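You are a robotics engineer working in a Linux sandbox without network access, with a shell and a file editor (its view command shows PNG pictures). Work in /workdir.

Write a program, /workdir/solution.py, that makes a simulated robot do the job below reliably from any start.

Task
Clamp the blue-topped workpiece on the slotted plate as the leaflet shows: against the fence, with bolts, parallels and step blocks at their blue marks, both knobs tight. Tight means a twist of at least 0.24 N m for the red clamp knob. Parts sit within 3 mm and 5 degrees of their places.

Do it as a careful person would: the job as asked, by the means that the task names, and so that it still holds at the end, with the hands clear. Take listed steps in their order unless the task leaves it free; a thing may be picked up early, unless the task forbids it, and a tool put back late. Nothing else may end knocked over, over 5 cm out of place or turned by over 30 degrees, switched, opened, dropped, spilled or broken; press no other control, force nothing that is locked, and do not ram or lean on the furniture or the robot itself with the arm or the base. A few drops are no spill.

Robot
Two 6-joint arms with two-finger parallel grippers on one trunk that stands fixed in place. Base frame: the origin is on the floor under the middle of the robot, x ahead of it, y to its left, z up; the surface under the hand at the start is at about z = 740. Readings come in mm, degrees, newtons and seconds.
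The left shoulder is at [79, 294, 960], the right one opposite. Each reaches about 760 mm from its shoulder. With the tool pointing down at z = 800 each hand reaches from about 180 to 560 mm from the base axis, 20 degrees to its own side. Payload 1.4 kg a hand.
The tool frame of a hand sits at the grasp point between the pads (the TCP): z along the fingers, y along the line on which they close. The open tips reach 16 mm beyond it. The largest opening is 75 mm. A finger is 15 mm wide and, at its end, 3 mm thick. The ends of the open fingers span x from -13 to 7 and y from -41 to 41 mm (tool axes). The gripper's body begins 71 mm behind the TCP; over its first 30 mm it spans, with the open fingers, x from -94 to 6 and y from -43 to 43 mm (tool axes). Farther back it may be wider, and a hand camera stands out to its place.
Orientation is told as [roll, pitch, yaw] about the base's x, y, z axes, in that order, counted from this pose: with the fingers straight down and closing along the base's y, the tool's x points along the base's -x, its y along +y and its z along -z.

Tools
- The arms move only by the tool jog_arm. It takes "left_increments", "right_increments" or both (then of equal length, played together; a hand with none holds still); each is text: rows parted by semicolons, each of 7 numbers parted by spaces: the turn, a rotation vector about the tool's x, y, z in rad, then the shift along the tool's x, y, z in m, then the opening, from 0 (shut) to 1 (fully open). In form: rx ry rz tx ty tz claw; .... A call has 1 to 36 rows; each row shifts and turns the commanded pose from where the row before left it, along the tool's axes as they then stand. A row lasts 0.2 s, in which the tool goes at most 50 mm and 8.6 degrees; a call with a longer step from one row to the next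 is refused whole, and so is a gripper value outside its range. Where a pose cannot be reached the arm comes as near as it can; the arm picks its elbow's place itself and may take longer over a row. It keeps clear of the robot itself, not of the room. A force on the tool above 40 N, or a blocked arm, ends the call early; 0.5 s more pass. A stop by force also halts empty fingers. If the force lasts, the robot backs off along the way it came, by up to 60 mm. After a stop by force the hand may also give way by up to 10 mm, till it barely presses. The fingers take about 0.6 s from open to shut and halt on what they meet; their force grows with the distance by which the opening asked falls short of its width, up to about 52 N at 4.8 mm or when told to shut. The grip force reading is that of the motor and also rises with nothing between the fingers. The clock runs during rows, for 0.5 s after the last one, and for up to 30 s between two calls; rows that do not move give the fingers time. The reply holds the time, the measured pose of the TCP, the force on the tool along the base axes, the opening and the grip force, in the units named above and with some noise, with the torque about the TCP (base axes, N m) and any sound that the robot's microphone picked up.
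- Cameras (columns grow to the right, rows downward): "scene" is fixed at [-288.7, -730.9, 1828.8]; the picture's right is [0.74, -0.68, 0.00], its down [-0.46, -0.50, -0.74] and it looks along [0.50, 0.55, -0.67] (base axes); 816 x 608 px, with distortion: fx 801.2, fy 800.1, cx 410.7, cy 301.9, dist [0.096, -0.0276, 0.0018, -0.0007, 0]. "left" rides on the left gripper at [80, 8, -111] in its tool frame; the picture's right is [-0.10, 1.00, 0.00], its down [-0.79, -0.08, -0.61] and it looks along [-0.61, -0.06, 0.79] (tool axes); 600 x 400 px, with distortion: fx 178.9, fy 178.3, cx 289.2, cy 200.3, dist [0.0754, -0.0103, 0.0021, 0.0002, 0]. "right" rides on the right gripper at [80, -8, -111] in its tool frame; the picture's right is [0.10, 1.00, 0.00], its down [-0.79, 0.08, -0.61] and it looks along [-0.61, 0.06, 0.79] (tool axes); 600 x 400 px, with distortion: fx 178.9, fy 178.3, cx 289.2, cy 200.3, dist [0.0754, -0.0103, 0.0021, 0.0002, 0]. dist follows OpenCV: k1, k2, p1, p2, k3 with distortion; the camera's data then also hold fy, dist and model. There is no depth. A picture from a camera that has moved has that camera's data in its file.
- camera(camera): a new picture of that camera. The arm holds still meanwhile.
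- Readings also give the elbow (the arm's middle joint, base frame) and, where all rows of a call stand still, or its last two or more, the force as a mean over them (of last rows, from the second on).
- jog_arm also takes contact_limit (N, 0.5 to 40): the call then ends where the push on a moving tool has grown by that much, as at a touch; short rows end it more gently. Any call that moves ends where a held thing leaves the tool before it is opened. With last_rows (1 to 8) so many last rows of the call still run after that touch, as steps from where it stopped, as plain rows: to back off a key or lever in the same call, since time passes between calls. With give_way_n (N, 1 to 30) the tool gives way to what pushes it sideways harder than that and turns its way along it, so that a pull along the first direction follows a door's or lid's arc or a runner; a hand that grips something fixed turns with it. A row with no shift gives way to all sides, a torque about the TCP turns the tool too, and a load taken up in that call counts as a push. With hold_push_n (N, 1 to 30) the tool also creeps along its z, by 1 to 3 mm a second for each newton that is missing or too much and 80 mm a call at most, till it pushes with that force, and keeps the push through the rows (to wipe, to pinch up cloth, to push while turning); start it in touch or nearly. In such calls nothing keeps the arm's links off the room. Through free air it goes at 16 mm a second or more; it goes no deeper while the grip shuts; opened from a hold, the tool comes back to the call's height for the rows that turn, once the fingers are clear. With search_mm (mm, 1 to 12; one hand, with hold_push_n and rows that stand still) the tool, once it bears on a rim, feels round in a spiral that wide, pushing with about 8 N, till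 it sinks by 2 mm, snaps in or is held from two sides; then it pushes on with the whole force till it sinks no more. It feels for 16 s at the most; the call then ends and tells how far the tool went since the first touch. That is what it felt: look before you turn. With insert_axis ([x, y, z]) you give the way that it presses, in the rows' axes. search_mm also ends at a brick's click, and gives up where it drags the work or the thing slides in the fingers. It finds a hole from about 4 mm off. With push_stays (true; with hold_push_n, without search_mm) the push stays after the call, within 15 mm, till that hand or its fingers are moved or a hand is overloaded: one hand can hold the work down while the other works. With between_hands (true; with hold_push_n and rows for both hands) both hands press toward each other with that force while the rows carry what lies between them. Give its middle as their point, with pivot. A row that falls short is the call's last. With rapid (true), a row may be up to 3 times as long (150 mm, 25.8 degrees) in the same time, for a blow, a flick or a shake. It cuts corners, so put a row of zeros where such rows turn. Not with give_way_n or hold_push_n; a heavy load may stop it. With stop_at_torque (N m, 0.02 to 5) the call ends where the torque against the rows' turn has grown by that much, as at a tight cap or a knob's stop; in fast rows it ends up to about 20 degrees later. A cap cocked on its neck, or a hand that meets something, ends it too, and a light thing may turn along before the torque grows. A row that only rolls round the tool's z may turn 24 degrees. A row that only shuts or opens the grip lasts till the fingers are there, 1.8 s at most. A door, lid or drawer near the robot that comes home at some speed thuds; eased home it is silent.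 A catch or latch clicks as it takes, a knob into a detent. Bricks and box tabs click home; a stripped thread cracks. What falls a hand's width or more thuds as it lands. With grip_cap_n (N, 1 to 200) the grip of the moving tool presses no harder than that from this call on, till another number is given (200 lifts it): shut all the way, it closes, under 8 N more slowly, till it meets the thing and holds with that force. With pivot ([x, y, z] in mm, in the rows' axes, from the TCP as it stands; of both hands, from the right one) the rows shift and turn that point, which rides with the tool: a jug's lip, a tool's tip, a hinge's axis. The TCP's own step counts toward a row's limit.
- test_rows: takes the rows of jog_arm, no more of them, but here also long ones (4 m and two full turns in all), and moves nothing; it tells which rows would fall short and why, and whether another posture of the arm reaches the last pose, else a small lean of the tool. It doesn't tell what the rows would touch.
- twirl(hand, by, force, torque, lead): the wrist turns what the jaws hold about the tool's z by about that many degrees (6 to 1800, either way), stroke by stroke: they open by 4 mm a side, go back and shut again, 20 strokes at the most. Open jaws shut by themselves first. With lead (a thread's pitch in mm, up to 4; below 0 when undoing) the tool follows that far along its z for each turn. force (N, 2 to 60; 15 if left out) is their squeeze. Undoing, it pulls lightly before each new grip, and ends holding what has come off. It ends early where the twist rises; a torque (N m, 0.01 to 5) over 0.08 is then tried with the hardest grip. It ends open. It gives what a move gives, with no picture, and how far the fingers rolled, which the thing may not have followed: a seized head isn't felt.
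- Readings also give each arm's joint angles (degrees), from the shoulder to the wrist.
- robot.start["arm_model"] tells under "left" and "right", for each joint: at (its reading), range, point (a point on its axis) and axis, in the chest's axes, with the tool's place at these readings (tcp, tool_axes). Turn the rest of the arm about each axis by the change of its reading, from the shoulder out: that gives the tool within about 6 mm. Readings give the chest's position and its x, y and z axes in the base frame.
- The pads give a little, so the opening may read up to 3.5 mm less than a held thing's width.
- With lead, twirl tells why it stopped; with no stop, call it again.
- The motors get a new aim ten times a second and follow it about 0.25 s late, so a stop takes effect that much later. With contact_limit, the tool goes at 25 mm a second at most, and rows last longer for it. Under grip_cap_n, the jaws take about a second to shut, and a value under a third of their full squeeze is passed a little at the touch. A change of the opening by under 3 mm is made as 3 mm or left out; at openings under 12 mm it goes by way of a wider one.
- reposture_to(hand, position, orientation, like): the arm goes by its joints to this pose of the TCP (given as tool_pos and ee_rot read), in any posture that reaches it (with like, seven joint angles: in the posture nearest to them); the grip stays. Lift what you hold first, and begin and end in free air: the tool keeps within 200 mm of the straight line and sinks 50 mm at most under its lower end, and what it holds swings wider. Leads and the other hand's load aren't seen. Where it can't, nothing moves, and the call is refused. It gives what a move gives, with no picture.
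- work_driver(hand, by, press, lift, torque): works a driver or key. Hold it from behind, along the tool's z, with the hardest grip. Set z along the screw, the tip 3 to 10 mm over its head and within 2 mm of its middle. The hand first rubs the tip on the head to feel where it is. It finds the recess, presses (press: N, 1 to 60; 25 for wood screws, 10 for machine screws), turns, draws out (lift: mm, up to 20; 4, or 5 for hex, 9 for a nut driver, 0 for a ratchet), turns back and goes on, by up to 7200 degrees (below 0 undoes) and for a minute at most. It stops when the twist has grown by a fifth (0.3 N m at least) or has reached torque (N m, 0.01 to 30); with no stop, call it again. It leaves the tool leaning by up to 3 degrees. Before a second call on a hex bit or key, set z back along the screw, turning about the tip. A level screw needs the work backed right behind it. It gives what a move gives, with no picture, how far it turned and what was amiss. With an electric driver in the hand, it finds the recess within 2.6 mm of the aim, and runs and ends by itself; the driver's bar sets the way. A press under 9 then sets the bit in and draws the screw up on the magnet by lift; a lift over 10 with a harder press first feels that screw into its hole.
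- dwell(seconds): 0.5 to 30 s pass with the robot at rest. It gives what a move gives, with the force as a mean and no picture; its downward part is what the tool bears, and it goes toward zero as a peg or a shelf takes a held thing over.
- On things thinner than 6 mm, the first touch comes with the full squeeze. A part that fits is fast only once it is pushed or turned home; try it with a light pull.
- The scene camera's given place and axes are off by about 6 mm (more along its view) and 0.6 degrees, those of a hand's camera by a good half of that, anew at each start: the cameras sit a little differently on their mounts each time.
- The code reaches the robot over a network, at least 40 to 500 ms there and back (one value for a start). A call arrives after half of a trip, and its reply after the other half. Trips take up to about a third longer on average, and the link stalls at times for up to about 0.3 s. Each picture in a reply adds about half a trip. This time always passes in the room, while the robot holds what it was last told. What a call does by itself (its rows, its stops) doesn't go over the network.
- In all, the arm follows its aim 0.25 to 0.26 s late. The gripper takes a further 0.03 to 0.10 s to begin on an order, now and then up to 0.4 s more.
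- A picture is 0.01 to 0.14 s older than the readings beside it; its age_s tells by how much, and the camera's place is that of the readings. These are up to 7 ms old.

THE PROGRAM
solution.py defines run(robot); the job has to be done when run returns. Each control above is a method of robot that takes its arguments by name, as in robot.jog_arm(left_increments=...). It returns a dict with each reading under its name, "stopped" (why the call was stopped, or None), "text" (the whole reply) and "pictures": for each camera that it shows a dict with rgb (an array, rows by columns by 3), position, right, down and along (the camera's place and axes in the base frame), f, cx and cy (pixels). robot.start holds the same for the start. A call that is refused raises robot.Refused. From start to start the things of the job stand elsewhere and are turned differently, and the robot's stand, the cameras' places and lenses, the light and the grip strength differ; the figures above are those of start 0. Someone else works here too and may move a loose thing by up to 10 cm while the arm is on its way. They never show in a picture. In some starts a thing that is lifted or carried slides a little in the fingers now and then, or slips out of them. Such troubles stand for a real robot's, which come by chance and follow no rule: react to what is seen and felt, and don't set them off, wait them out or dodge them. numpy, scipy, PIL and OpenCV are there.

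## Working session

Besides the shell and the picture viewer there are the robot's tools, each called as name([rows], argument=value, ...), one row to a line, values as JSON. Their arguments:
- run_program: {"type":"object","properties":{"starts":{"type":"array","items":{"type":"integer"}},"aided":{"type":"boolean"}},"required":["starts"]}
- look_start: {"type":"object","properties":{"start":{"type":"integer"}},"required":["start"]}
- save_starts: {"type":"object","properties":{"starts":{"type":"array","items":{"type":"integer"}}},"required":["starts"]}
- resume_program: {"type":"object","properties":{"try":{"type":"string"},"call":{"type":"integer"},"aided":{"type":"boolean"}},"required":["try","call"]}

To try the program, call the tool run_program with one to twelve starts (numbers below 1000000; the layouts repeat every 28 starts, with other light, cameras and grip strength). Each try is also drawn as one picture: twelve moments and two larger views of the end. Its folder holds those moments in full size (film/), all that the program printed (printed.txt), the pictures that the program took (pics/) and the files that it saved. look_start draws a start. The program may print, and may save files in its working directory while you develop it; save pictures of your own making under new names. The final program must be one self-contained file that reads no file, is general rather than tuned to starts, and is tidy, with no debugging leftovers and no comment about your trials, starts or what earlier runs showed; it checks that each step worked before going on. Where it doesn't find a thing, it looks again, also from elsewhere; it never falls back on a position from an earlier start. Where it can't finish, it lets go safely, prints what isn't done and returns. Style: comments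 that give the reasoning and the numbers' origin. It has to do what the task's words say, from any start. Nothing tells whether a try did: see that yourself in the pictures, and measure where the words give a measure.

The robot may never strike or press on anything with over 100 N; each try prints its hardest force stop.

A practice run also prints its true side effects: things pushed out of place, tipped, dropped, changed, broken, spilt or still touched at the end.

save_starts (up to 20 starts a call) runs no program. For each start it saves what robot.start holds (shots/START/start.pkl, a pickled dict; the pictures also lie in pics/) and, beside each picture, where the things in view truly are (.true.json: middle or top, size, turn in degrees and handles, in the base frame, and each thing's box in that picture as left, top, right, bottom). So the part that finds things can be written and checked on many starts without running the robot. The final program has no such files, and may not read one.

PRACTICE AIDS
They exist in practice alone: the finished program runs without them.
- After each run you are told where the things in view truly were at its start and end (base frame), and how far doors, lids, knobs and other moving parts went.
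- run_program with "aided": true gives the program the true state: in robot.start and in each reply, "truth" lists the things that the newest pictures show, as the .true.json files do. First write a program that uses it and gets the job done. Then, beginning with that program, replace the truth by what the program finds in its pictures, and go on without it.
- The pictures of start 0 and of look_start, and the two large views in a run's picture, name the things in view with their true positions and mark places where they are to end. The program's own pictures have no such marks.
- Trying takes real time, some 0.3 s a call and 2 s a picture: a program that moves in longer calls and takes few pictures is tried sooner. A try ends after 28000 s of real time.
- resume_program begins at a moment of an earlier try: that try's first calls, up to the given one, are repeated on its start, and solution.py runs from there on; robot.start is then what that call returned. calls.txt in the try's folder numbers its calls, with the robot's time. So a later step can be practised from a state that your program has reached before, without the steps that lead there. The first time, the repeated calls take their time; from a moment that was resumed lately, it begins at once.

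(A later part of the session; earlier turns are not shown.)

```bash
cd /workdir; cat src/85_handler.py
```

```text
# ---------------------------------------------------------------- handling parts

def in_slot(kind, pose):
    """Whether a bolt's head is under the lips of the middle slot."""
    x, y, z = pose[:3, 3]
    return kind is BOLT and abs(x) < 8 and abs(y) < LAND_END + 10 and z < SLOT_FLOOR + 6


class Handler:
    """Takes parts up and sets them down, and checks each move in the hand's camera."""

    PAD_MIDDLE = np.array([0, 0, 8.0])
    HELD = 0.2  # the share of its outline that a held part shows at least
    # Where a part catches on a rim, it is tried at these offsets (mm) along and across the
    # camera's line of sight; along it, the picture tells least.
    OFFSETS = [(0, 0), (0, 0), (1, 0), (-1, 0), (0, 0.8), (0, -0.8), (2, 0), (-2, 0)]

    def __init__(self, rig, scout):
        self.rig, self.scout, self.bench = rig, scout, rig.bench

    def track(self, thing, arm, sideways=2.0, height=0.3):
        """Renew a thing's pose from where the hand is; Mishap if it has gone."""
        view, kind = self.rig.snap(arm), thing.kind
        sighting = Sighting([view], kind, thing.pose, flat_doubt(thing.pose, sideways, 2, height),
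                            self.bench.solids([thing]))
        if sighting.fit.count < 15:
            return  # it is out of sight, so the fingers will have to tell
        # A part scores 0.6 even in a poor picture, and bare table next to nothing.
        if sighting.score < max(0.55 - 0.1 * thing.alarms, 0.3):
            thing.alarms += 1
            raise Mishap(f"a {kind.name} is not where it was expected")
        thing.pose = sighting.pose

    def fit_load(self, arm, view, slide):
        """Fit the load in a picture. Its weight may have drawn it down by about `slide`."""
        down = np.r_[-arm.tool[Z, :3] * [1, 0, 1], 0, 0, 0]
        spread = np.c_[np.diag([0.7, 0.4, 0.5, 1, 1 + slide / 4, 1.5]), slide * down]
        pad = shift(*self.PAD_MIDDLE)
        basis = jacobian(lambda x: pad @ twist(spread @ x) @ inv(pad) @ arm.hold, np.zeros(7))
        return Fit([view], arm.load.kind.solid, arm.tool @ arm.hold, basis, self.bench.solids())

    def see_load(self, arm, fresh=False):
        """Check how the load sits in the fingers; returns whether it has slid.

        One picture tells little about depth, so a hold that still fits is left as it is.
        """
        view, kind = self.rig.snap(arm), arm.load.kind
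        fit, loose = self.fit_load(arm, view, 0), self.fit_load(arm, view, 3)
        if loose.support * loose.count > 1.12 * fit.support * fit.count + 4:
            fit = loose
        if fit.support < self.HELD:
            raise Mishap(f"a {kind.name} does not sit in the fingers as it should")
        gap = untwist(inv(arm.tool @ arm.hold) @ fit.pose)
        slid = gap @ fit.information @ gap > 25
        if fresh or slid:
            arm.hold = inv(arm.tool) @ fit.pose
        return slid

    def headroom(self, arm, tool, relief):
        """How far the hand and its load must rise from `tool` to clear all that lies round."""
        heights = np.arange(20, 90, 5)
        tools = np.array([raised(tool, height) for height in heights])
        clear = self.rig.room(arm, relief, tools, 8) >= 12
        reach = np.isfinite(comfort(arm.joints(tools), 2))
        return heights[reach & clear].min(initial=heights[reach].max(initial=35))

    def opening_for(self, thing, tool, width):
        """The opening that leaves the fingers most room, inside and outside."""
        skin = apply(inv(tool) @ thing.pose, thing.kind.skin)
        width = 2 * abs(skin[on_finger(skin, 1), Y]).max(initial=width / 2)
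        openings = np.minimum(width + np.array([6, 8, 10, 13, 16]), MAX_OPENING)
        outside = self.bench.relief([thing]).hand_room(np.repeat(tool[None], 5, 0), openings, 0.3)
        return openings[np.minimum(outside + 1, (openings - width) / 2).argmax()]

    def straddle(self, thing, move):
        """Bring the open fingers down on both sides of a thing; returns the tool's aim."""
        arm, kind = move.arm, thing.kind
        grasp = inv(thing.pose) @ move.start @ inv(move.hold)  # the tool's pose in the part's frame
        tool = thing.pose @ grasp
        arm.grip(self.opening_for(thing, tool, move.width))
        height = self.headroom(arm, tool, self.bench.relief(floor=CRUISE))
        self.rig.travel(arm, arm.joints(raised(tool, height)))
        self.track(thing, arm)
        # The last look is taken with the fingertips just above the part.
        tip = apply(tool, np.array([[0, 0, FINGER_TIP]]))[0, Z]
        above = np.clip(apply(thing.pose, kind.solid.corners)[:, Z].max() + 6 - tip, 10, height)
        arm.line(raised(thing.pose @ grasp, above), 8)
        self.track(thing, arm)
        tool = thing.pose @ grasp
        sideways = np.clip((arm.opening - move.width) / 6, 0.7, 1.3)
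        arm.settle(raised(tool, above), [sideways, sideways, 3, 1.5, 1.5, 1.5], self.PAD_MIDDLE)
        arm.line(raised(tool, 1), 5, free=False)
        slack = np.array([1.2, 1.2, 0.7, 1.5, 1.5, 1.5]) + stretch(arm.q) * np.array([0.6, 0.6, 1.5, 0, 0, 0])
        arm.settle(tool, slack, self.PAD_MIDDLE)
        if (short := -arm.miss(tool, self.PAD_MIDDLE)[Z]) > 2:
            arm.sink(self.PAD_MIDDLE, short)
        if arm.miss(tool, self.PAD_MIDDLE)[Z] < -2.5:
            raise Mishap(f"the fingers did not get down round a {kind.name}")
        return tool

    def close(self, thing, move):
        move.arm.grip(0)
        if not -4.5 < move.arm.opening - move.width < 2.5:
            raise Mishap(f"the fingers missed a {thing.kind.name}")

    def grasp(self, thing, move):
        arm, tool = move.arm, self.straddle(thing, move)
        # Closing squares the part to the pads and centres it; along them it stays where it was.
        slip = untwist(inv(arm.tool) @ tool) * [1, 0, 1, 0, 1, 0]
        self.close(thing, move)
        arm.load, arm.hold, arm.width = thing, twist(slip) @ move.hold, move.width
        thing.pose = None

    def lift(self, arm):
        """Go straight up until the hand and its load are clear."""
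        height = self.headroom(arm, arm.tool, self.bench.relief(floor=CRUISE))
        arm.line(raised(arm.tool, height), 7, free=False)

    def carry(self, arm, pose):
        """Bring the load to a clear height over a pose."""
        for _ in range(3):
            tool = pose @ inv(arm.hold)
            if np.isinf(comfort(arm.joints(tool), 2)):
                raise Mishap(f"the {arm.name} arm cannot bring a {arm.load.kind.name} there")
            self.rig.travel(arm, arm.joints(raised(tool, self.headroom(arm, tool, self.bench.relief()))))
            if not self.see_load(arm):
                break
        if self.bench.relief().hand_room((pose @ inv(arm.hold))[None], arm.opening + 6, -0.5) < 0:
            raise Mishap(f"a {arm.load.kind.name} has slid too far in the fingers")

    def approach(self, arm, pose, depth, slack=0.4, lean=1.0):
        """Line the load up above a pose, then let it sink to `depth` below it.

        Returns the height above the pose at which it stopped. A plain move ends up to 3 mm off,
        so it aims higher than the trims, which must not let the load touch either.
        """
        arm.line(arm.up_the_arc(pose @ inv(arm.hold), arm.hold[:3, 3], 6), 6)
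        for leeway in (1, 1.4, 1.8):
            self.see_load(arm)
            point, tool = arm.hold[:3, 3], pose @ inv(arm.hold)
            hover, sideways = arm.up_the_arc(tool, point, 4.3), leeway * slack
            if arm.settle(hover, [sideways, sideways, 2.2, lean, lean, leeway], point, on_arc=True):
                break
        arm.sink(point, depth - arm.miss(tool, point)[Z])
        return -arm.miss(tool, point)[Z]

    def push(self, arm, pose):
        """Press the load straight towards a pose; returns by how much it stays short.

        The arm is so soft that 10 mm make only 2 N sideways and 5 N downward.
        """
        tool = pose @ inv(arm.hold)
        arm.line(tool, 3, free=False)
        return arm.miss(tool, arm.hold[:3, 3])[:3]

    def insert(self, arm, mouth):
        """Lower the load into its hole or onto its bolt, which it meets at the pose `mouth`."""
        self.carry(arm, mouth)
        sight = unit(arm.tool @ arm.model.mount()[:, 2] * [1, 1, 0, 0])[:3]
        for offset in np.array(self.OFFSETS) @ [sight, np.cross([0, 0, 1], sight)]:
            self.approach(arm, shift(*offset) @ mouth, 3)
            # Sinking on aslant would jam it; now that it is guided, a straight push will do.
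            if self.push(arm, raised(shift(*offset) @ mouth, -9))[Z] > -5.5:
                return
        raise Mishap(f"a {arm.load.kind.name} would not go in")

    def lower(self, arm, pose):
        """Press the load lightly down to a pose, and check that it has got there."""
        if self.push(arm, raised(pose, -3))[Z] < -5:
            raise Mishap(f"a {arm.load.kind.name} does not go all the way down")

    def touch_down(self, arm, pose, slack):
        """Stand the load, which is above it, on a flat support; returns how far off it lands."""
        solid = arm.load.kind.solid
        if self.approach(arm, pose, 2, slack, 1.8) > 4.5:  # all it might meet is 9 mm high or more
            raise Mishap(f"a {arm.load.kind.name} met something before it was down")
        # Now that its height is known, one picture tells its place, and so the hold, much better.
        view, guess = self.rig.snap(arm), arm.tool @ arm.hold
        guess = raised(guess, solid.lowest(pose) - solid.lowest(guess))
        fit = Fit([view], solid, guess, flat_doubt(guess, 1.5, 1, 0.15, 0.4), self.bench.solids())
        if fit.support > self.HELD:
            arm.hold = inv(arm.tool) @ fit.pose
        return norm((arm.tool @ arm.hold - pose)[:2, 3])

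    def put(self, arm, pose):
        """Stand the load at a pose, lifting it again as long as it lands too far off."""
        for allowed in (0.9, 1.1, 1.3, 1.5):
            if self.touch_down(arm, pose, 0.5) < allowed:
                return

    def let_go(self, arm, pose):
        """Let go of the load, which then rests at about `pose`, and lift the hand off it."""
        arm.relax()
        thing = arm.load
        thing.pose = arm.tool @ arm.hold
        arm.grip(self.opening_for(thing, arm.tool, arm.width))
        arm.load, thing.pose = None, shift(*(thing.pose - pose)[:2, 3]) @ pose
        self.lift(arm)

    def release(self, arm, pose):
        """Let go of the load and see where it has come to rest."""
        thing = arm.load
        self.let_go(arm, pose)
        self.track(thing, arm, 1.5, 0.15)

    def fetch(self, thing, target):
        """Take a thing in a grasp that suits the stop that `target()` makes; returns the move."""
        for _ in range(6):
            self.scout.locate(thing)
            stop = target()
            move = plan(self.rig, thing, stop)
            self.grasp(thing, move)
            self.lift(move.arm)
            self.see_load(move.arm, fresh=True)
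            if move.target is stop:
                return move
            self.carry(move.arm, move.end)
            self.touch_down(move.arm, move.end, 1.5)
            self.release(move.arm, move.end)
        raise Mishap(f"a {thing.kind.name} could not be brought into a fit grasp")

    def set_aside(self, arm):
        """Put the load down on a free spot of the table, however it sits in the fingers."""
        thing, relief = arm.load, self.bench.relief()
        self.lift(arm)
        spots = table_spots(self.rig, thing.kind, arm.tool[:3, 3])
        poses = np.array([shift(*spot) @ turn(Z, heading) @ rest @ same for spot in spots
                          for heading in range(0, 360, 30) for rest in thing.kind.rests
                          for same in thing.kind.symmetry])
        tools = poses @ inv(arm.hold)
        cost = comfort(arm.joints(tools)) + 6 * tools[:, Z, Z] - poses[:, Z, Z]
        best = np.argsort(cost)[:min(60, np.isfinite(cost).sum())]
        if not len(best):
            raise Mishap(f"there is nowhere to put a {thing.kind.name} down")
        # If it has slid up between the fingers, it must be let go just above the table.
        gaps = np.arange(0, 40, 2)
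        room = np.array([relief.hand_room(raised(tools[best], gap), arm.opening + 6) for gap in gaps])
        lowest = np.where(room.max(0) > 1, gaps[(room > 1).argmax(0)], 99)
        choice = (cost[best] + lowest).argmin()
        tool = raised(tools[best[choice]], lowest[choice])
        self.rig.travel(arm, arm.joints(raised(tool, self.headroom(arm, tool, relief))))
        self.rig.snap(arm)
        arm.line(raised(tool, -1), 5, free=False)
        self.let_go(arm, poses[best[choice]])

    def recover(self):
        """After a mishap: empty the hands safely and take them clear."""
        for arm in self.rig.arms:
            if arm.load:
                arm.grip(0)
                pose = arm.tool @ arm.hold
                if arm.opening < 2.5:
                    arm.load.pose, arm.load = pose, None  # the search begins where it fell
                elif in_slot(arm.load.kind, pose):
                    self.let_go(arm, pose)
                else:
                    self.set_aside(arm)
            elif arm.claw == 0:
                arm.grip(arm.opening + 10)
            if abs(arm.q - PARKED).max() > 10:
                self.lift(arm)

    def withdraw(self):
        """End with empty hands, well clear of the work."""
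        for _ in range(3):
            with contextlib.suppress(Mishap):
                self.recover()
                for arm in self.rig.arms:
                    self.rig.travel(arm, PARKED)
                return
```

```bash
cd /workdir; cat src/70_rig.py src/75_scout.py src/87_winder.py
```

```text
# ---------------------------------------------------------------- looking and getting about

PARKED = np.array([-35.0, 0.0, 100.0, 75.0, 90.0, -30.0])  # out to the arm's own side
CRUISE = TABLE + 46  # above any part that someone may have put in the way


def hand_poses(headings, tilts):
    """Tool orientations with level closing axis: turned about z, then the fingers tipped forward."""
    pairs = grid(headings, tilts)
    return turn(Z, pairs[:, 0]) @ FINGERS_DOWN @ turn(Y, -pairs[:, 1]), pairs


def comfort(q, slack=0):
    """A cost that grows near the joints' limits; infinite where the arm has no room to trim,
    is nearly straight, or brings the hand's camera close to its own foot or upper arm."""
    room = np.minimum(joint_room(q), np.nan_to_num(q[..., 2], nan=0) - 25)
    q = np.nan_to_num(q) * [0, 1, 1, 1, 1, 1]
    camera = (forward(q, 1) @ CAMERA_MOUNT[1])[..., :3, 3] - SHOULDER - [SHOULDER_OFFSET, 0, 0]
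    upper_arm = turn(Y, q[..., 1])[..., :3, 2]
    nearest = upper_arm * (camera * upper_arm).sum(-1, keepdims=True).clip(-60, UPPER_ARM)
    return np.where((room > 3 - slack) & (norm(camera - nearest, axis=-1) > 95 - 3 * slack),
                    8 / np.maximum(room, 3), np.inf)


def stretch(q):
    """From 0 to 1, how nearly straight the arm is; then it jerks by 3 mm instead of 1."""
    return ramp(np.nan_to_num(q[..., 2]), 55, 35)


def joint_path(waypoints):
    """Points about two degrees apart on the straight joint moves through the waypoints."""
    return np.vstack([np.linspace(a, b, int(abs(b - a).max() / 2) + 2)
                      for a, b in zip(waypoints, waypoints[1:])])


class Rig:
    """The two arms with their cameras, and the bench as far as it is known."""

    def __init__(self, robot):
        self.arms = [Arm(robot, "left"), Arm(robot, "right")]
        self.bench = Bench()

    def other(self, arm):
        return self.arms[arm is self.arms[0]]

    def snap(self, arm, search=False):
        """Take a picture and, where it shows enough of the plate, calibrate the arm by it."""
        picture, model = arm.picture(), arm.model

        def plate_in_camera(state):
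            return inv(model.tool(arm.q, arm.play, state) @ model.mount(state))

        def view():
            blockers = hand_blockers(arm.tool, arm.width + 0.4 if arm.load else arm.opening)
            return View(picture, inv(plate_in_camera(model.state)), blockers, arm.brown)

        others = self.bench.solids()[1:]
        if arm.load:
            others.append((arm.load.kind.solid, arm.tool @ arm.hold))
        first = view()
        if search:
            loose = np.diag([6, 6, 10, 3, 3, 2.0])
            fit = best_fit([first], PLATE_MARKS, plate_guesses(first), loose)
            fit = Fit([first], PLATE_MARKS, fit.pose, loose)
        else:
            fit = Fit([first], PLATE_MARKS, np.eye(4), 1.5 * model.doubt(plate_in_camera), others)
        locked = fit.count > 150 and fit.support > 0.5
        if locked:
            model.absorb(plate_in_camera, inv(first.pose) @ fit.pose, fit.information)
        result = view()
        result.locked, result.plate = locked, fit
        return result

    def see_fingers(self, arm):
        """Find how the camera sits on its mount, from the fingers' outline."""
        model = arm.model

        def hand_in_camera(state):
            return inv(model.mount(state))

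        view = View(arm.picture(), model.mount())
        basis = 1.5 * model.doubt(hand_in_camera)
        fit = Fit([view], finger_marks(arm.opening), np.eye(4), basis)
        if fit.support > 0.5:
            model.absorb(hand_in_camera, inv(view.pose) @ fit.pose, fit.information)

    def calibrate(self, arm):
        """Find the plate, then learn the arm's errors from views of it all round."""
        self.other(arm).follow([PARKED], 34)
        for x, y in ((330, 130), (300, 40), (380, 200), (260, 130)):
            arm.follow([backward(shift(x, arm.side * y, 965) @ FINGERS_DOWN, arm.side)], 34)
            arm.synchronise()
            for opening in (25, MAX_OPENING):
                arm.grip(opening)
                self.see_fingers(arm)
            if self.snap(arm, search=True).locked:
                break
        else:
            raise Mishap("the slotted plate was not found")
        self.bench.zones[BEAM] = arm.model.base()
        views = []
        for heading, tilt, distance in ((0, 20, 270), (-25, 35, 250), (-60, 20, 230),
                                        (35, 15, 220), (-20, 50, 200)):
            for view in self.look(arm, (0, 0, 0), distance, heading=heading * arm.side, tilt=tilt):
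                views.append(view if view.locked else self.snap(arm, search=True))
        arm.brown[:] = table_brown(views)

    def room(self, arm, relief, tools, headroom):
        """Sideways room of the hand and its load."""
        room = relief.hand_room(tools, arm.opening, headroom)
        if arm.load:
            room = np.minimum(room, relief.room(apply(tools @ arm.hold, arm.load.kind.skin), headroom))
        return room

    def rise(self, arm, q, height):
        """Waypoints from q upward; aslant where the arm cannot go straight up."""
        tool = arm.model.tool(q)
        inward = unit((arm.shoulder - tool[:3, 3]) * [1, 1, 0])
        for slant in (0, 0.4, -0.4, 0.9, -0.9):
            offsets = np.outer(np.linspace(0, height, height // 25 + 2), slant * inward + [0, 0, 1])
            path = arm.joints(np.array([shift(*offset) @ tool for offset in offsets[1:]]))
            if np.isfinite(comfort(path, 2)).all():
                return list(path)
        return []

    def route(self, arm, goal):
        """The lowest way to the joint angles `goal` that has room, or else the roomiest."""
        relief, options = self.bench.relief(floor=CRUISE), []
        between = np.r_[(arm.q[0] + goal[0]) / 2, 10, 95, 70, 90, (arm.q[5] + goal[5]) / 2]
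        for height, detour in [(h, []) for h in (0, 20, 45, 75, 110, 160)] + [(75, [between])]:
            up, down = ([q, *self.rise(arm, q, height)] if height else [q] for q in (arm.q, goal))
            path = joint_path([up[-1], *detour, down[-1]])
            room = self.room(arm, relief, arm.model.tool(path), 7)
            # Each end has been judged by itself, so only the way between them counts.
            away = np.minimum(abs(path - arm.q).max(1), abs(path - goal).max(1)) > 1.5
            faults = (room[away] < 5).sum() + 3 * np.isinf(comfort(path[away], 3)).sum()
            options.append((faults, [*up[1:], *detour, *down[::-1]]))
            if not faults:
                break
        return min(options, key=lambda option: option[0])[1]

    def travel(self, arm, goal):
        """Go to the joint angles `goal`, with the other arm out of the way."""
        if goal is not PARKED and abs(self.other(arm).q - PARKED).max() > 10:
            self.travel(self.other(arm), PARKED)
        arm.follow(self.route(arm, goal), 34)

    def viewpoint(self, arm, point, distance, radius=40, heading=None, tilt=0, avoid=()):
        """Joint angles from which the camera sees `point` clear of the fingers, or None.

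        The line of sight is about `tilt` from the vertical, and unlike those of the views in
        `avoid`.
        """
        poses, pairs = hand_poses(np.arange(-180, 180, 15), np.arange(-30, 61, 10))
        # Between the picture's upper edge and the fingertips there are 44 degrees of free sight.
        half = min(np.degrees(np.arctan(radius / distance)), 21)
        down = np.tan(np.radians(np.linspace(half - 5, 35 - half, 3)))
        rays = unit(np.array([(-x, y, 1) for x in down for y in (-0.45, 0, 0.45)]))
        mount = arm.model.mount()[:3, 3]
        tools = np.repeat(poses, len(rays), 0)
        pairs, rays = np.repeat(pairs, len(rays), 0), np.tile(rays, (len(poses), 1))
        sight = np.einsum("nij,nj->ni", tools[:, :3, :3], rays)
        tools[:, :3, 3] = point - distance * sight - tools[:, :3, :3] @ mount
        q = arm.joints(tools)
        cost = comfort(q) + abs(np.nan_to_num(q) - arm.q).max(1) / 120 + abs(rays[:, 1])
        cost += abs(np.degrees(np.arccos(-sight[:, 2].clip(-1, 1))) - tilt) / 15
        if heading is not None:
            cost += abs((pairs[:, 0] - heading + 180) % 360 - 180) / 20
        for view in avoid:
            cost += 4 * np.exp(-(norm(sight - unit(point - view.eye), axis=1) / 0.5) ** 2)
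        best = np.argsort(cost)[:min(300, np.isfinite(cost).sum())]
        best = best[self.room(arm, self.bench.relief(floor=CRUISE), tools[best], 10) >= 12]
        return q[best[0]] if len(best) else None

    def look(self, arm, point, distance, **wishes):
        """A list with one view of the point; it is empty where the arm has no view of it."""
        for extra in (0, 30, 70, 130):
            q = self.viewpoint(arm, np.array(point, float), distance + extra, **wishes)
            if q is not None:
                self.travel(arm, q)
                return [self.snap(arm)]
        return []


# ---------------------------------------------------------------- finding the parts

class Scout:
    """Finds the parts and keeps track of them."""

    # Table points that together show each arm's half of the bench; more for a second round.
    TOURS = [{1: [(-140, 40), (-130, 230), (0, 280), (185, 265), (140, 70)],
              -1: [(-140, -120), (-140, -310), (-20, -280), (110, -290), (100, -170)]},
             {1: [(-120, 140), (-60, 320), (60, 200), (100, 320), (230, 290), (120, 0)],
              -1: [(-120, -30), (-80, -220), (-100, -400), (30, -390), (30, -210), (190, -330),
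                   (130, -90)]}]
    # True parts score 1.0 to 1.7 from close by and a little less from afar; chance gives up to 0.8.
    LIKELY, SURE, CLEAR = 0.65, 0.9, 1.1

    def __init__(self, rig):
        self.rig, self.bench = rig, rig.bench

    def tour(self, arm, number):
        return [view for x, y in self.TOURS[number % 2][arm.side]
                for view in self.rig.look(arm, (x, y, TABLE), 230, radius=90)]

    def survey(self):
        """Calibrate the arms and find the fixtures and the parts."""
        bench, views = self.bench, []
        for arm in self.rig.arms:
            self.rig.calibrate(arm)
            views += self.tour(arm, 0)
        bench.fixtures[LEAFLET] = find_leaflet(views)
        del bench.zones[LEAFLET_ZONE]
        board = find_board(views)
        if board.support > 0.3:
            bench.fixtures[BOARD] = board.pose
        # What is found masks its place for the rest, so the clearest sightings go first. Before
        # all come the bolts, whose shiny ends look like other parts lying behind them.
        self.assign(views, bench.missing(BOLT), self.SURE)
        self.assign(views, bench.missing(), self.CLEAR)
        self.assign(views, bench.missing(), self.LIKELY)
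        if bench.missing():
            views += self.tour(self.rig.arms[1], 1) + self.tour(self.rig.arms[0], 1)
            self.assign(views, bench.missing(), self.LIKELY)
        bench.chart(views)
        del bench.zones[TALL_ZONE]
        bench.begun = True

    def sightings(self, views, kind, centre, half, spots, but, expected=()):
        board = self.bench.fixtures.get(BOARD)
        seats = [board @ place for place in BOARD_PLACES.get(kind, []) if board is not None]
        seats = [pose for pose in seats if norm((kind.middle(pose) - centre)[:2]) < half]
        found = find(views, kind, self.bench.ground(centre, half), self.bench.solids(but), spots,
                     expected, seats)
        if kind is PARALLEL:
            # The plate's lands and rim look just like it, and on them it hardly shows.
            for s in found:
                if (abs(s.middle[:2]) < [75, 147]).all():
                    s.score += 0.3 if any(norm(kind.gap(s.pose, pose)) < 8 for pose in expected) else -9
            found.sort(key=lambda s: -s.score)
        return [s for s in found if not any(
            t.overlaps(s) for t in self.bench.things if t.pose is not None and t not in but)]

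    def assign(self, views, things, least, centre=np.zeros(3), half=500):
        """Give the things the best sightings round a point."""
        missing, seen = list(things), []
        if any(thing.kind is FENCE for thing in things):
            missing += [Thing(CAP), Thing(CAP)]
        kinds = dict.fromkeys(thing.kind for thing in missing)
        found = [s for kind in kinds for s in self.sightings(views, kind, centre, half, 11, things)]
        for sighting in found:
            # Far from the plate lie the other jobs' parts, some of which look much alike.
            sighting.score -= max(norm(sighting.middle) - 400, 0) / 300
        for sighting in sorted(found, key=lambda s: -s.score):
            takers = [thing for thing in missing if thing.kind is sighting.kind]
            if takers and sighting.score > least and not any(t.overlaps(sighting) for t in seen):
                takers[0].pose = sighting.pose
                missing.remove(takers[0])
                seen.append(takers[0])

    def views_of(self, point, distance, radius, count):
        """Views of a point from different sides, by the nearer arm if it can."""
        views = []
        for arm in sorted(self.rig.arms, key=lambda arm: norm(arm.shoulder - point)):
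            while len(views) < count:
                more = self.rig.look(arm, point, distance, radius=radius, tilt=35, avoid=views)
                if not more:
                    break
                views += more
        return views

    def inspect(self, thing, sure):
        """Look closely at where a thing should be, and renew its pose; None if it is not there."""
        kind, centre = thing.kind, thing.middle
        views = self.views_of(centre, 140, kind.solid.radius, 2)
        expected = [thing.pose, thing.goal] if thing.near_goal() else [thing.pose]
        found = self.sightings(views, kind, centre, 35, 2, [thing], expected)
        thing.pose = found[0].pose if found and found[0].score > sure else None
        if thing.pose is not None and not thing.near_goal():
            self.ground(thing, views)
        for rival in (STRAP, BLOCK, CAP):
            if thing.pose is not None and rival.paint is kind.paint and rival is not kind:
                if any(s.score > found[0].score and thing.overlaps(s)
                       for s in self.sightings(views, rival, thing.middle, 25, 1, [thing])):
                    thing.pose = None

    def ground(self, thing, views):
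        """Pictures tell height only to 2 or 3 mm, so a part that near a support is set on it."""
        levels = np.array([TABLE, TABLE + 8, 0] + [TABLE + 17] * (thing.kind is WASHER))
        gaps = levels - thing.kind.solid.lowest(thing.pose)
        if abs(gaps).min() < 3.5:
            pose = raised(thing.pose, gaps[abs(gaps).argmin()])
            thing.pose = Fit(views, thing.kind.solid, pose, flat_doubt(pose, 2, 1, 0.1),
                             self.bench.solids([thing])).pose

    def review(self, things, sideways=1.5, height=0.15):
        """Measure built-in parts, whose height is known, from two sides."""
        middle = np.mean([thing.middle for thing in things], 0)
        radius = max(norm(thing.middle - middle) + thing.kind.solid.radius for thing in things)
        views = self.views_of(middle, max(130, 2.5 * radius), radius, 2)
        for thing in things:
            basis = flat_doubt(thing.pose, sideways, 2, height)
            thing.pose = Fit(views, thing.kind.solid, thing.pose, basis, self.bench.solids([thing])).pose

    def locate(self, thing):
        """Make sure of a thing's pose; if it has gone, search round its place and then all over."""
        last = None if thing.pose is None else thing.middle
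        for attempt in range(5):
            if attempt in (1, 2) and last is not None:
                views = self.views_of(last * [1, 1, 0] + [0, 0, TABLE], 170 + 50 * attempt, 90, 3)
                self.assign(views, [thing], self.LIKELY, last, 150)
            elif attempt:
                views = [view for arm in self.rig.arms for view in self.tour(arm, attempt)]
                self.assign(views, [thing], self.LIKELY)
            if thing.pose is not None:
                self.inspect(thing, self.SURE - 0.04 * attempt)
            if thing.pose is not None:
                return
        raise Mishap(f"a {thing.kind.name} was not found")


# ---------------------------------------------------------------- winding a knob tight

class Winder:
    """Turns a knob stroke by stroke about the place where it has to end.

    The tool's z lies beside the wrist's axis and is read some degrees wrong, so the strokes are
    made with the whole, calibrated arm. A grip that closes along the slot also draws the loose
    bolt back to its mark.
    """

    # In N m over the free-running reading. The first is half as much again as is asked for; a
    # weak grip slips on the lobes before that, and then a lasting twist of the second will do.
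    TIGHT, FIRM = 0.37, 0.28
    OPENING = 48.0  # the lobes span 32 mm
    PITCH = 1.25
    MOST_TURNS = 12  # five take up the play; many more mean that something is wrong

    def __init__(self, handler, knob, goal):
        self.handler, self.knob, self.axis = handler, knob, goal[:3, 3]
        seated = raised(goal, 1.5) @ turn(Z, heading_of(knob.pose))
        relief, options = handler.bench.relief([knob]), []
        for stroke in (180, 135, 90, 45):  # the lobes repeat every 45 degrees
            moves = [about(self.axis, turn(Z, -angle)) for angle in range(45, stroke + 1, 45)]
            for closing, toll in ((Y, 0), (None, 1.5)):
                stop = Stop(handler.rig, KNOB, seated @ KNOB.symmetry, relief, moves, 15, toll, closing)
                move = Move(stop, stop)
                options.append((move.cost + 300 / stroke, stroke, move))
        _, self.stroke, self.move = min(options, key=lambda option: option[0])
        self.arm, self.home = self.move.feasible().arm, self.move.start @ inv(self.move.hold)
        self.idle = {}  # for each angle of the stroke the least torque: the arm's own friction
        # Friction leads the hand astray by up to 4 mm, and the loose bolt with it, but much the
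        # same way in each stroke. So each stroke corrects the next.
        self.marks = np.arange(0, self.stroke + 1, 22.5)
        self.corrections = np.zeros((3, len(self.marks)))
        self.step, self.firm_steps = 22.5, 0

    def tool(self, angle):
        return about(self.axis, turn(Z, -angle)) @ self.home

    def swing(self, start, end, free=False, corrected=False):
        angles = np.linspace(start, end, int(np.ceil(abs(end - start) / 7.5)) + 1)[1:]
        tools = self.tool(angles)
        tools[:, :3, 3] += corrected * np.array([np.interp(angles, self.marks, row)
                                                 for row in self.corrections]).T
        self.arm.follow(self.arm.joints(tools), 40, free)

    def twist_felt(self, angle):
        torque = self.arm.reply[self.arm.name + "_wrist_torque"][Z]
        mark = np.ceil(angle / 45)
        self.idle[mark] = min(self.idle.get(mark, 0.15), max(torque, 0.06))
        return torque - self.idle[mark]

    def wind(self):
        """One stroke; returns whether the knob is tight."""
        angle = 0
        while angle < self.stroke:
            step = min(self.step, self.stroke - angle)
            self.swing(angle, angle + step, corrected=True)
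            angle += step
            felt = self.twist_felt(angle)
            self.firm_steps += felt > self.FIRM
            if felt > self.TIGHT or self.firm_steps > 9:
                return True
            if felt > 0.2:  # it grows by about 0.15 N m in 45 degrees
                self.step = 15
            miss = self.arm.miss(self.tool(angle), Handler.PAD_MIDDLE)[:3]
            self.corrections[:, self.marks == angle] += 0.5 * miss[:, None]
            self.corrections = self.corrections.clip(-4, 4)
        return False

    def let_go(self, turned):
        knob, arm = self.knob, self.arm
        height = max(knob.pose[Z, 3] - self.PITCH * turned / 360, self.axis[Z])
        knob.pose = shift(*self.axis[:2], height) @ turn(Z, heading_of(arm.tool @ self.move.hold))
        arm.relax()
        arm.grip(self.OPENING)

    def tighten(self, back):
        """Wind the knob tight, after undoing it by `back` degrees."""
        handler, arm, knob = self.handler, self.arm, self.knob
        handler.straddle(knob, self.move)
        for _ in range(back // self.stroke):
            self.swing(0, self.stroke, free=True)
            handler.close(knob, self.move)
            self.swing(self.stroke, 0)
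            self.let_go(-self.stroke)
        for _ in range(self.MOST_TURNS * 360 // self.stroke):
            arm.settle(self.home, [0.9, 0.7, 2, 1.5, 1.5, 3], handler.PAD_MIDDLE)
            handler.close(knob, self.move)
            tight = self.wind()
            self.let_go(self.stroke)
            if tight:
                break
            self.swing(self.stroke, 0, free=True)
            handler.rig.snap(arm)
        else:
            raise Mishap("a knob does not get tight")
        handler.lift(arm)
        handler.scout.review([knob], height=1.5)
```

```bash
cd /workdir; cat src/90_job.py src/80_planner.py
```

```text
# ---------------------------------------------------------------- the job

def lengthwise(x, y, z, end=1):
    """A pose on the plate with the part's x along the slots, pointing to the plate's `end`."""
    return shift(x, y, z) @ turn(Z, 90 * end)


def nearest(poses, pose):
    return poses[norm(untwist(inv(pose) @ poses), axis=1).argmin()]


class Job:
    """The leaflet's steps. Heights follow from the parts' sizes, places from the blue marks."""

    # For each attempt at a step, in mm; the task allows 3, and measuring errs by up to 0.5.
    SLACKS = (1.8, 1.8, 2.0, 2.0, 2.2, 2.2, 2.4, 2.4, 2.6, 2.6)
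    # The workpiece with the fence behind it, as one thing to be pinched.
    PAIR = Kind("workpiece", WORKPIECE.solid, None, None, turns(1), [],
                [Pinch(shift(y=-7), 64, (-9, 9, 2, 12))])

    def __init__(self, robot):
        self.rig = Rig(robot)
        self.bench, self.scout = self.rig.bench, Scout(self.rig)
        self.handler = Handler(self.rig, self.scout)
        self.placed = {}  # (kind, end of the plate) -> thing

    def fetch(self, thing, pose, **wishes):
        """Take a thing up for a pose; returns the arm and the pose's equal that suits the grasp."""
        kind = thing.kind
        move = self.handler.fetch(thing, lambda: Stop(self.rig, kind, pose @ kind.symmetry,
                                                      self.bench.relief([thing]), **wishes))
        return move.arm, move.end

    def stand(self, thing, goal):
        """Stand a part on the plate or on the parallels, coming down well clear of the fence."""
        arm, pose = self.fetch(thing, goal, tilt=30)
        self.handler.carry(arm, shift(-4) @ pose)
        arm.line(shift(-4, 0, 9) @ pose @ inv(arm.hold), 5)
        self.handler.put(arm, pose)
        self.handler.release(arm, pose)

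    def enter_slot(self, thing, goal):
        """Stand a bolt in the end pocket and work its head under the slot's lips."""
        handler, way = self.handler, -LAND_END - 11 - goal[Y, 3]
        arm, pose = self.fetch(thing, goal, tilt=30, closing=Y,
                               moves=[shift(y=y) for y in np.linspace(way - 5, 0, 5)[:-1]])
        mouth = shift(y=way) @ pose
        handler.carry(arm, shift(y=-5) @ mouth)
        handler.push(arm, shift(0, -5, 6) @ mouth)
        for aside in (0, 0, 0.7, -0.7, 1.4, -1.4):  # the head has 0.6 mm of play to each side
            handler.touch_down(arm, shift(aside, -1.8) @ mouth, 0.35)
            if handler.push(arm, shift(aside, 12, -2) @ mouth)[Y] < 9:
                return arm, pose
            handler.push(arm, shift(y=-6) @ mouth)
        raise Mishap("a bolt would not enter the slot")

    def slide_in(self, thing, goal):
        """Bring a bolt to its mark. Gripped, it would tilt the soft wrist and wedge in the slot,
        so one open finger, leaning back, pushes it along with its very tip."""
        handler = self.handler
        if thing.pose is not None and in_slot(BOLT, thing.pose):
            self.scout.review([thing], 4)
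            stop = Stop(self.rig, BOLT, thing.pose @ BOLT.symmetry, self.bench.relief([thing]),
                        [shift(y=goal[Y, 3] - thing.pose[Y, 3])], closing=Y)
            move = Move(stop, stop).feasible()
            handler.grasp(thing, move)
            arm, pose = move.arm, nearest(goal @ BOLT.symmetry, move.start)
        else:
            arm, pose = self.enter_slot(thing, goal)
        tool = pose @ inv(arm.hold)
        tool = raised(tool, 3 - (tool[Z] @ HAND_OUTLINE[:2].T).min())
        way = (arm.tool - tool)[Y, 3]
        ahead = -np.sign(way) * 6  # at this opening the bolt trails the hand's middle by 6 mm
        arm.grip(20)
        arm.load, thing.pose = None, shift(y=way) @ pose
        leaning = about(goal[:3, 3] * [1, 1, 0], turn(X, 0.8 * ahead)) @ tool
        for y in np.linspace(way, ahead, int(abs(way) / 15) + 2):
            arm.line(shift(y=y) @ leaning, 5)
            lag = arm.miss(shift(y=y) @ leaning, handler.PAD_MIDDLE)[Y]
            thing.pose = shift(y=y - lag - ahead) @ pose
            if abs(lag) > 10:
                raise Mishap("a bolt sticks in the slot")
        arm.line(tool, 4)
        self.rig.snap(arm)
        arm.settle(tool, [1.5, 0.5, 2, 1, 1.5, 2], handler.PAD_MIDDLE)
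        for opening in (6, 20):  # closing centres it
            arm.grip(opening)
        handler.lift(arm)
        thing.pose = pose
        handler.track(thing, arm, 1.5, 0.15)

    def plug_in(self, thing, goal):
        """Set the fence's pins into their holes."""
        arm, pose = self.fetch(thing, goal, tilt=30)
        self.handler.insert(arm, raised(pose, 10))
        self.handler.lower(arm, pose)
        self.handler.release(arm, pose)

    def seat(self, thing, goal):
        """Stand the workpiece just short of the fence, then pinch the two together."""
        handler = self.handler
        self.stand(thing, shift(-1.8) @ goal)
        thing.pose = nearest(thing.pose @ WORKPIECE.symmetry, goal)
        stop = Stop(self.rig, self.PAIR, goal[None], self.bench.relief([thing]))
        move = Move(stop, stop).feasible()
        handler.straddle(thing, move)
        handler.close(thing, move)
        thing.pose = shift(y=thing.pose[Y, 3]) @ goal
        move.arm.grip(MAX_OPENING)
        handler.lift(move.arm)
        handler.track(thing, move.arm, 1.5, 0.15)

    def bolt_tip(self, goal):
        bolt = self.placed[BOLT, np.sign(goal[Y, 3])]
        self.scout.review([bolt])
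        return apply(bolt.pose, np.array([[0, 0, 78]]))[0]

    def lay_strap(self, thing, goal):
        """Lower a strap over its bolt, well clear of the block's top step, then back onto the
        step below."""
        handler, tip, end = self.handler, self.bolt_tip(goal), np.sign(goal[Y, 3])
        # Its heel keeps 2 mm off the top step, which begins 13.5 mm beyond the block's middle.
        excess = end * (goal[Y, 3] - self.placed[BLOCK, end].middle[Y]) + 35 + 2 - 13.5
        arm, pose = self.fetch(thing, shift(y=-end * max(excess, 0)) @ goal, tilt=25)
        inward = shift(tip[X], -3 * end) @ pose
        handler.insert(arm, raised(inward, tip[Z] - goal[Z, 3]))
        handler.lower(arm, raised(inward, 7))
        handler.put(arm, shift(tip[X] / 2) @ pose)
        handler.release(arm, pose)

    def lay_washer(self, thing, goal):
        """Lower a washer over its bolt and let it drop the last bit, for the fingers' sake."""
        handler, tip = self.handler, self.bolt_tip(goal)
        arm, pose = self.fetch(thing, shift(*tip[:2], goal[Z, 3] + 4), tilt=25)
        handler.insert(arm, raised(pose, tip[Z] - goal[Z, 3] - 4))
        handler.push(arm, pose)
        handler.release(arm, raised(pose, -4))

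    def screw_on(self, knob, goal):
        """Set a knob on its bolt, down which it slides by 8 mm to the thread, and wind it tight."""
        handler = self.handler
        if not knob.near_goal():
            arm, pose = self.fetch(knob, shift(*self.bolt_tip(goal)), tilt=20)
            handler.insert(arm, pose)
            handler.let_go(arm, raised(pose, -8))
            handler.track(knob, arm, 0.8, 0.5)
        # If it has been tightened off its mark, two turns back set the bolt free again.
        Winder(handler, knob, goal).tighten(back=720 * (knob.pose[Z, 3] < goal[Z, 3] + 1))

    def steps(self):
        for end in (1, -1):
            yield BOLT, end, lengthwise(0, end * BOLT_Y, SLOT_FLOOR), self.slide_in
        yield FENCE, 0, lengthwise(FENCE_X, 0, -10), self.plug_in
        for end in (-1, 1):
            yield PARALLEL, end, lengthwise(-12.2, end * PARALLEL_Y, 0), self.stand
        yield WORKPIECE, 0, lengthwise(0, 0, 16), self.seat
        for end in (-1, 1):
            yield BLOCK, end, lengthwise(0, end * 78, 0, end), self.stand
        for end in (-1, 1):
            yield STRAP, end, lengthwise(0, end * 55, 36, end), self.lay_strap
        for end in (-1, 1):
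            yield WASHER, end, shift(*self.placed[BOLT, end].pose[:2, 3], 46), self.lay_washer
        for end in (-1, 1):
            yield KNOB, end, shift(0, end * BOLT_Y, 50), self.screw_on

    def is_done(self, thing, slack):
        """Whether a thing that was let go in a mishap has come to rest in its place anyway."""
        if thing.kind in (WORKPIECE, KNOB) or not thing.near_goal():
            return False  # these two take more than placing
        self.scout.locate(thing)
        return thing.error() < slack

    def do(self, kind, end, goal, skill):
        """Carry out one step, and again after a mishap, each time with a little more slack."""
        free = [t for t in self.bench.things if t.kind is kind and t not in self.placed.values()]
        thing = min(free, key=lambda t: np.inf if t.pose is None else norm(t.middle - goal[:3, 3]))
        thing.goal = goal
        for attempt, slack in enumerate(self.SLACKS):
            try:
                if attempt:
                    self.handler.recover()
                if not (attempt and self.is_done(thing, slack)):
                    skill(thing, goal)
                if thing.error() > 1.2:
                    self.scout.review([thing])
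                if thing.error() > slack + 1.5 * (kind is WASHER):  # it will follow its bolt
                    raise Mishap(f"a {kind.name} is {thing.error():.1f} mm off its place")
                self.placed[kind, end] = thing
                return
            except Mishap as mishap:
                print(f"Mishap: {mishap}.")
        raise Mishap(f"a {kind.name} could not be put in its place")

    def inspect(self):
        """Measure the clamp once more, since tightening may have shifted something."""
        for side in (-1, 1):
            self.scout.review([thing for (kind, end), thing in self.placed.items()
                               if end * side >= 0 and kind in (WORKPIECE, BLOCK, STRAP, KNOB)])

    def report(self):
        faults = [f"{thing.kind.name} not placed" if thing not in self.placed.values()
                  else f"{thing.kind.name} {thing.error():.1f} mm off" for thing in self.bench.things
                  if thing not in self.placed.values() or thing.error() > 3]
        print("Not done: " + ", ".join(faults) + "." if faults else "The workpiece is clamped.")

    def run(self):
        try:
            self.scout.survey()
            for step in self.steps():
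                self.do(*step)
            self.inspect()
        except Mishap as mishap:
            print(f"Stopping: {mishap}.")
        self.handler.withdraw()
        self.report()


def run(robot):
    Job(robot).run()


# ---------------------------------------------------------------- planning grasps

def on_finger(points, margin):
    """Which points (tool frame) lie within the finger's outline, seen along the closing axis."""
    x, z = points[..., X], points[..., Z]
    back = np.interp(z, [-72, -12, 8, FINGER_TIP], [-88, -29.5, -11, FINGER_END])
    return (z < FINGER_TIP + margin) & (x < FINGER_FRONT + margin) & (x > back - margin)


@functools.cache
class Grasps:
    """The ways to hold a kind of part: tool poses in the part's frame, widths and costs."""

    CELL = 1.5
    PAD = (points := grid(np.arange(-30, 7, CELL), [0], np.arange(15.25, -8, -CELL)))[on_finger(points, 0)]

    def __init__(self, kind):
        found = [self.sample(kind, pinch, angle)
                 for pinch in kind.pinches for angle in np.arange(0, 360, 7.5)]
        self.tools, self.widths, self.costs = (np.concatenate(column) for column in zip(*found))

    def sample(self, kind, pinch, angle):
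        """The grasps of a pair of faces whose fingers point one way."""
        corners = np.vstack([box(x0, x1, 0, 0, z0, z1) for x0, x1, z0, z1 in pinch.faces])
        local = apply(turn(Y, -angle), corners)
        low, size = local.min(0), np.ptp(local, axis=0)
        depths = np.unique(np.minimum([6, 9, 13, 18, 26, 36, 48, size[Z] - 1.2], size[Z] + 3))
        side = np.clip(size[X] / 2 - 5, 0, 21)
        aside = low[X] + size[X] / 2 + np.linspace(-side, side, 2 * round(side / 7) + 1)
        tools = np.array([turn(Y, angle) @ shift(x, 0, low[Z] + depth - FINGER_TIP) @ flip
                          for x in aside for depth in depths for flip in turns(2)])
        pad = apply(tools, self.PAD)
        x, z = pad[..., X, None], pad[..., Z, None]
        x0, x1, z0, z1 = pinch.faces.T
        touch = ((x > x0) & (x < x1) & (z > z0) & (z < z1)).any(-1)
        area = touch.sum(1) * self.CELL ** 2 + 1e-6
        centre = (touch[..., None] * pad).sum(1) * self.CELL ** 2 / area[:, None]
        skin = apply(inv(pinch.frame), kind.skin)
        lever = norm((centre - skin.mean(0))[:, ::2], axis=1)
        # The part must stay out of the palm, and its wider places away from the fingers.
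        held = apply(inv(tools), skin)
        wider = abs(skin[:, Y]) > pinch.width / 2 + 0.3
        fits = (held[..., Z].min(1) > -52) & ~on_finger(held[:, wider], 1.5).any(1) & (area > 20)
        costs = 50 / np.minimum(area, 160) + lever / 18 + pinch.width ** 2 / 9000
        return pinch.frame @ tools[fits], np.full(fits.sum(), pinch.width), costs[fits]


class Stop:
    """Somewhere a part is taken from or brought to, with what each grasp costs there.

    `poses` are equally good poses of the part. From each it must also be able to make the
    `moves` (motions in the world frame). Tilting the fingers by `tilt` degrees costs one unit.
    With `closing`, they have to close along that world axis.
    """

    SPARE = 3.5  # mm between a pad and the part as the fingers come and go

    def __init__(self, rig, kind, poses, relief, moves=(), tilt=40, toll=0, closing=None):
        self.rig, self.kind, self.poses, self.relief = rig, kind, poses, relief
        self.grasps = Grasps(kind)
        self.moves = [np.eye(4), *moves]
        tools = poses[:, None] @ self.grasps.tools
        # With a level closing axis the fingers can come and go straight down and up.
        sound = (tools[..., Z, Z] < -0.36) & (abs(tools[..., Z, Y]) < 0.3)
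        if closing is not None:
            sound &= abs(tools[..., closing, Y]) > 0.9
        sound[sound] = (tools[sound][:, Z] @ HAND_OUTLINE.T).min(1) > TABLE
        tools = tools[sound]
        lean = np.degrees(np.arccos(-tools[:, Z, Z].clip(-1, 1)))
        self.costs = np.full((2,) + sound.shape, np.inf)
        for costs, arm in zip(self.costs, rig.arms):
            q = arm.joints(np.array([*self.moves, shift(z=35)])[:, None] @ tools)
            costs[sound] = comfort(q).max(0) + 1.5 * stretch(q[0]) + (lean / tilt) ** 2 + toll
        self.checked = ~np.isfinite(self.costs).any(0)

    def check(self, grasps):
        """Add the cost of tight room to these grasps; that is too slow to do for all."""
        i, j = np.nonzero(~self.checked[:, grasps])
        j = grasps[j]
        self.checked[i, j] = True
        tools = self.poses[i] @ self.grasps.tools[j]
        opening = np.minimum(self.grasps.widths[j] + 2 * self.SPARE, MAX_OPENING)
        room = np.min([self.relief.hand_room(move @ tools, opening, 0.7) for move in self.moves], 0)
        tips = FINGER_SKIN[::12] + opening[:, None, None] * [0, 0.5, 0]
        litter = self.rig.bench.in_litter(apply(tools, np.hstack([tips, tips * [1, -1, 1]])))
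        self.costs[:, i, j] += np.where(room < 0, np.inf, 2.5 / (room.clip(0) + 1) + litter / 4)

    def pose_for(self, arm, grasp):
        return self.poses[self.costs[arm, :, grasp].argmin()]


class Move:
    """The first move on the cheapest way from `origin` to `target`, by way of other stops if
    that pays. Room is checked only along the way that looks best, until that way stands."""

    def __init__(self, origin, target, others=()):
        stops, grasps, self.kind = [target, *others, origin], origin.grasps, origin.kind
        unchecked = True
        while unchecked:
            unchecked = False
            visit = np.array([stop.costs.min(1).ravel() for stop in stops])
            # The cost from each stop to the target; four moves bring any part upright and there.
            onward = np.r_[0, np.full(len(others) + 1, np.inf)]
            for _ in range(4):
                arrive = (visit + onward[:, None])[:-1]
                leave = visit + np.tile(grasps.costs, 2) + arrive.min(0)
                onward[1:] = leave[1:].min(1)
            self.cost, here = onward[-1], len(stops) - 1
            if np.isinf(self.cost):
                return
            while here:
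                best = np.argsort(leave[here])[:120]
                there, (arm, grasp) = arrive[:, best[0]].argmin(), divmod(best[0], len(grasps.costs))
                if stops[here] is origin:
                    self.arm, self.target = origin.rig.arms[arm], stops[there]
                    self.width, self.hold = grasps.widths[grasp], inv(grasps.tools[grasp])
                    self.start, self.end = origin.pose_for(arm, grasp), self.target.pose_for(arm, grasp)
                for stop in (stops[here], stops[there]):
                    if not stop.checked[:, grasp].all():
                        unchecked = True
                        stop.check(np.unique(best[np.isfinite(leave[here, best])] % len(grasps.costs)))
                here = there

    def feasible(self):
        if np.isinf(self.cost):
            raise Mishap(f"neither arm has a way to take a {self.kind.name} as it is needed")
        return self


def table_spots(rig, kind, point, but=()):
    """Free spots of the table: three where both arms reach best, and one near a point."""
    spots, room = rig.bench.free_spots(kind, but)
    far = np.max([norm((spots - arm.shoulder)[:, :2], axis=1) for arm in rig.arms], 0)
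    chosen = []
    for distance in (far, far, far, norm(spots - point, axis=1)):
        cost = distance / 60 - np.minimum(room, 70) / 15
        cost += sum(10 * (norm(spots - spot, axis=1) < 70) for spot in chosen)
        chosen.append(spots[cost.argmin()])
    return chosen


def table_stops(rig, thing, relief):
    kind, stops = thing.kind, []
    spots = table_spots(rig, kind, thing.middle, [thing])
    # An upright part is left so; any other may have to be turned over step by step.
    upright = (thing.pose @ kind.symmetry)[:, Z, Z].max() > 0.9
    for rest in kind.rests[:1 if upright else None]:
        alike = ((rest @ kind.symmetry @ inv(rest))[:, Z, Z] > 0.99).sum()
        stops += [Stop(rig, kind, shift(*spot) @ turn(Z, heading) @ rest @ kind.symmetry, relief,
                       toll=kind.middle(rest)[Z] / 40)
                  for spot in spots for heading in np.arange(0, 360 / alike, 30)]
    return stops


def plan(rig, thing, target):
    """The next move of a thing towards the target: straight there, or to a spot on the table."""
    kind, relief = thing.kind, target.relief
    origin = Stop(rig, kind, thing.pose @ kind.symmetry, relief)
    move = Move(origin, target)
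    if move.cost < 6:
        return move
    others = table_stops(rig, thing, relief)
    move = Move(origin, target, others)
    # At the very edge of reach it is taken askew, and swings into line as the fingers close.
    for skew in (12, 24, 36):
        if np.isfinite(move.cost):
            break
        turned = about(thing.middle, turn(Z, [skew, -skew])) @ thing.pose
        origin = Stop(rig, kind, (turned[:, None] @ kind.symmetry).reshape(-1, 4, 4), relief)
        move = Move(origin, target, others)
    return move.feasible()
```

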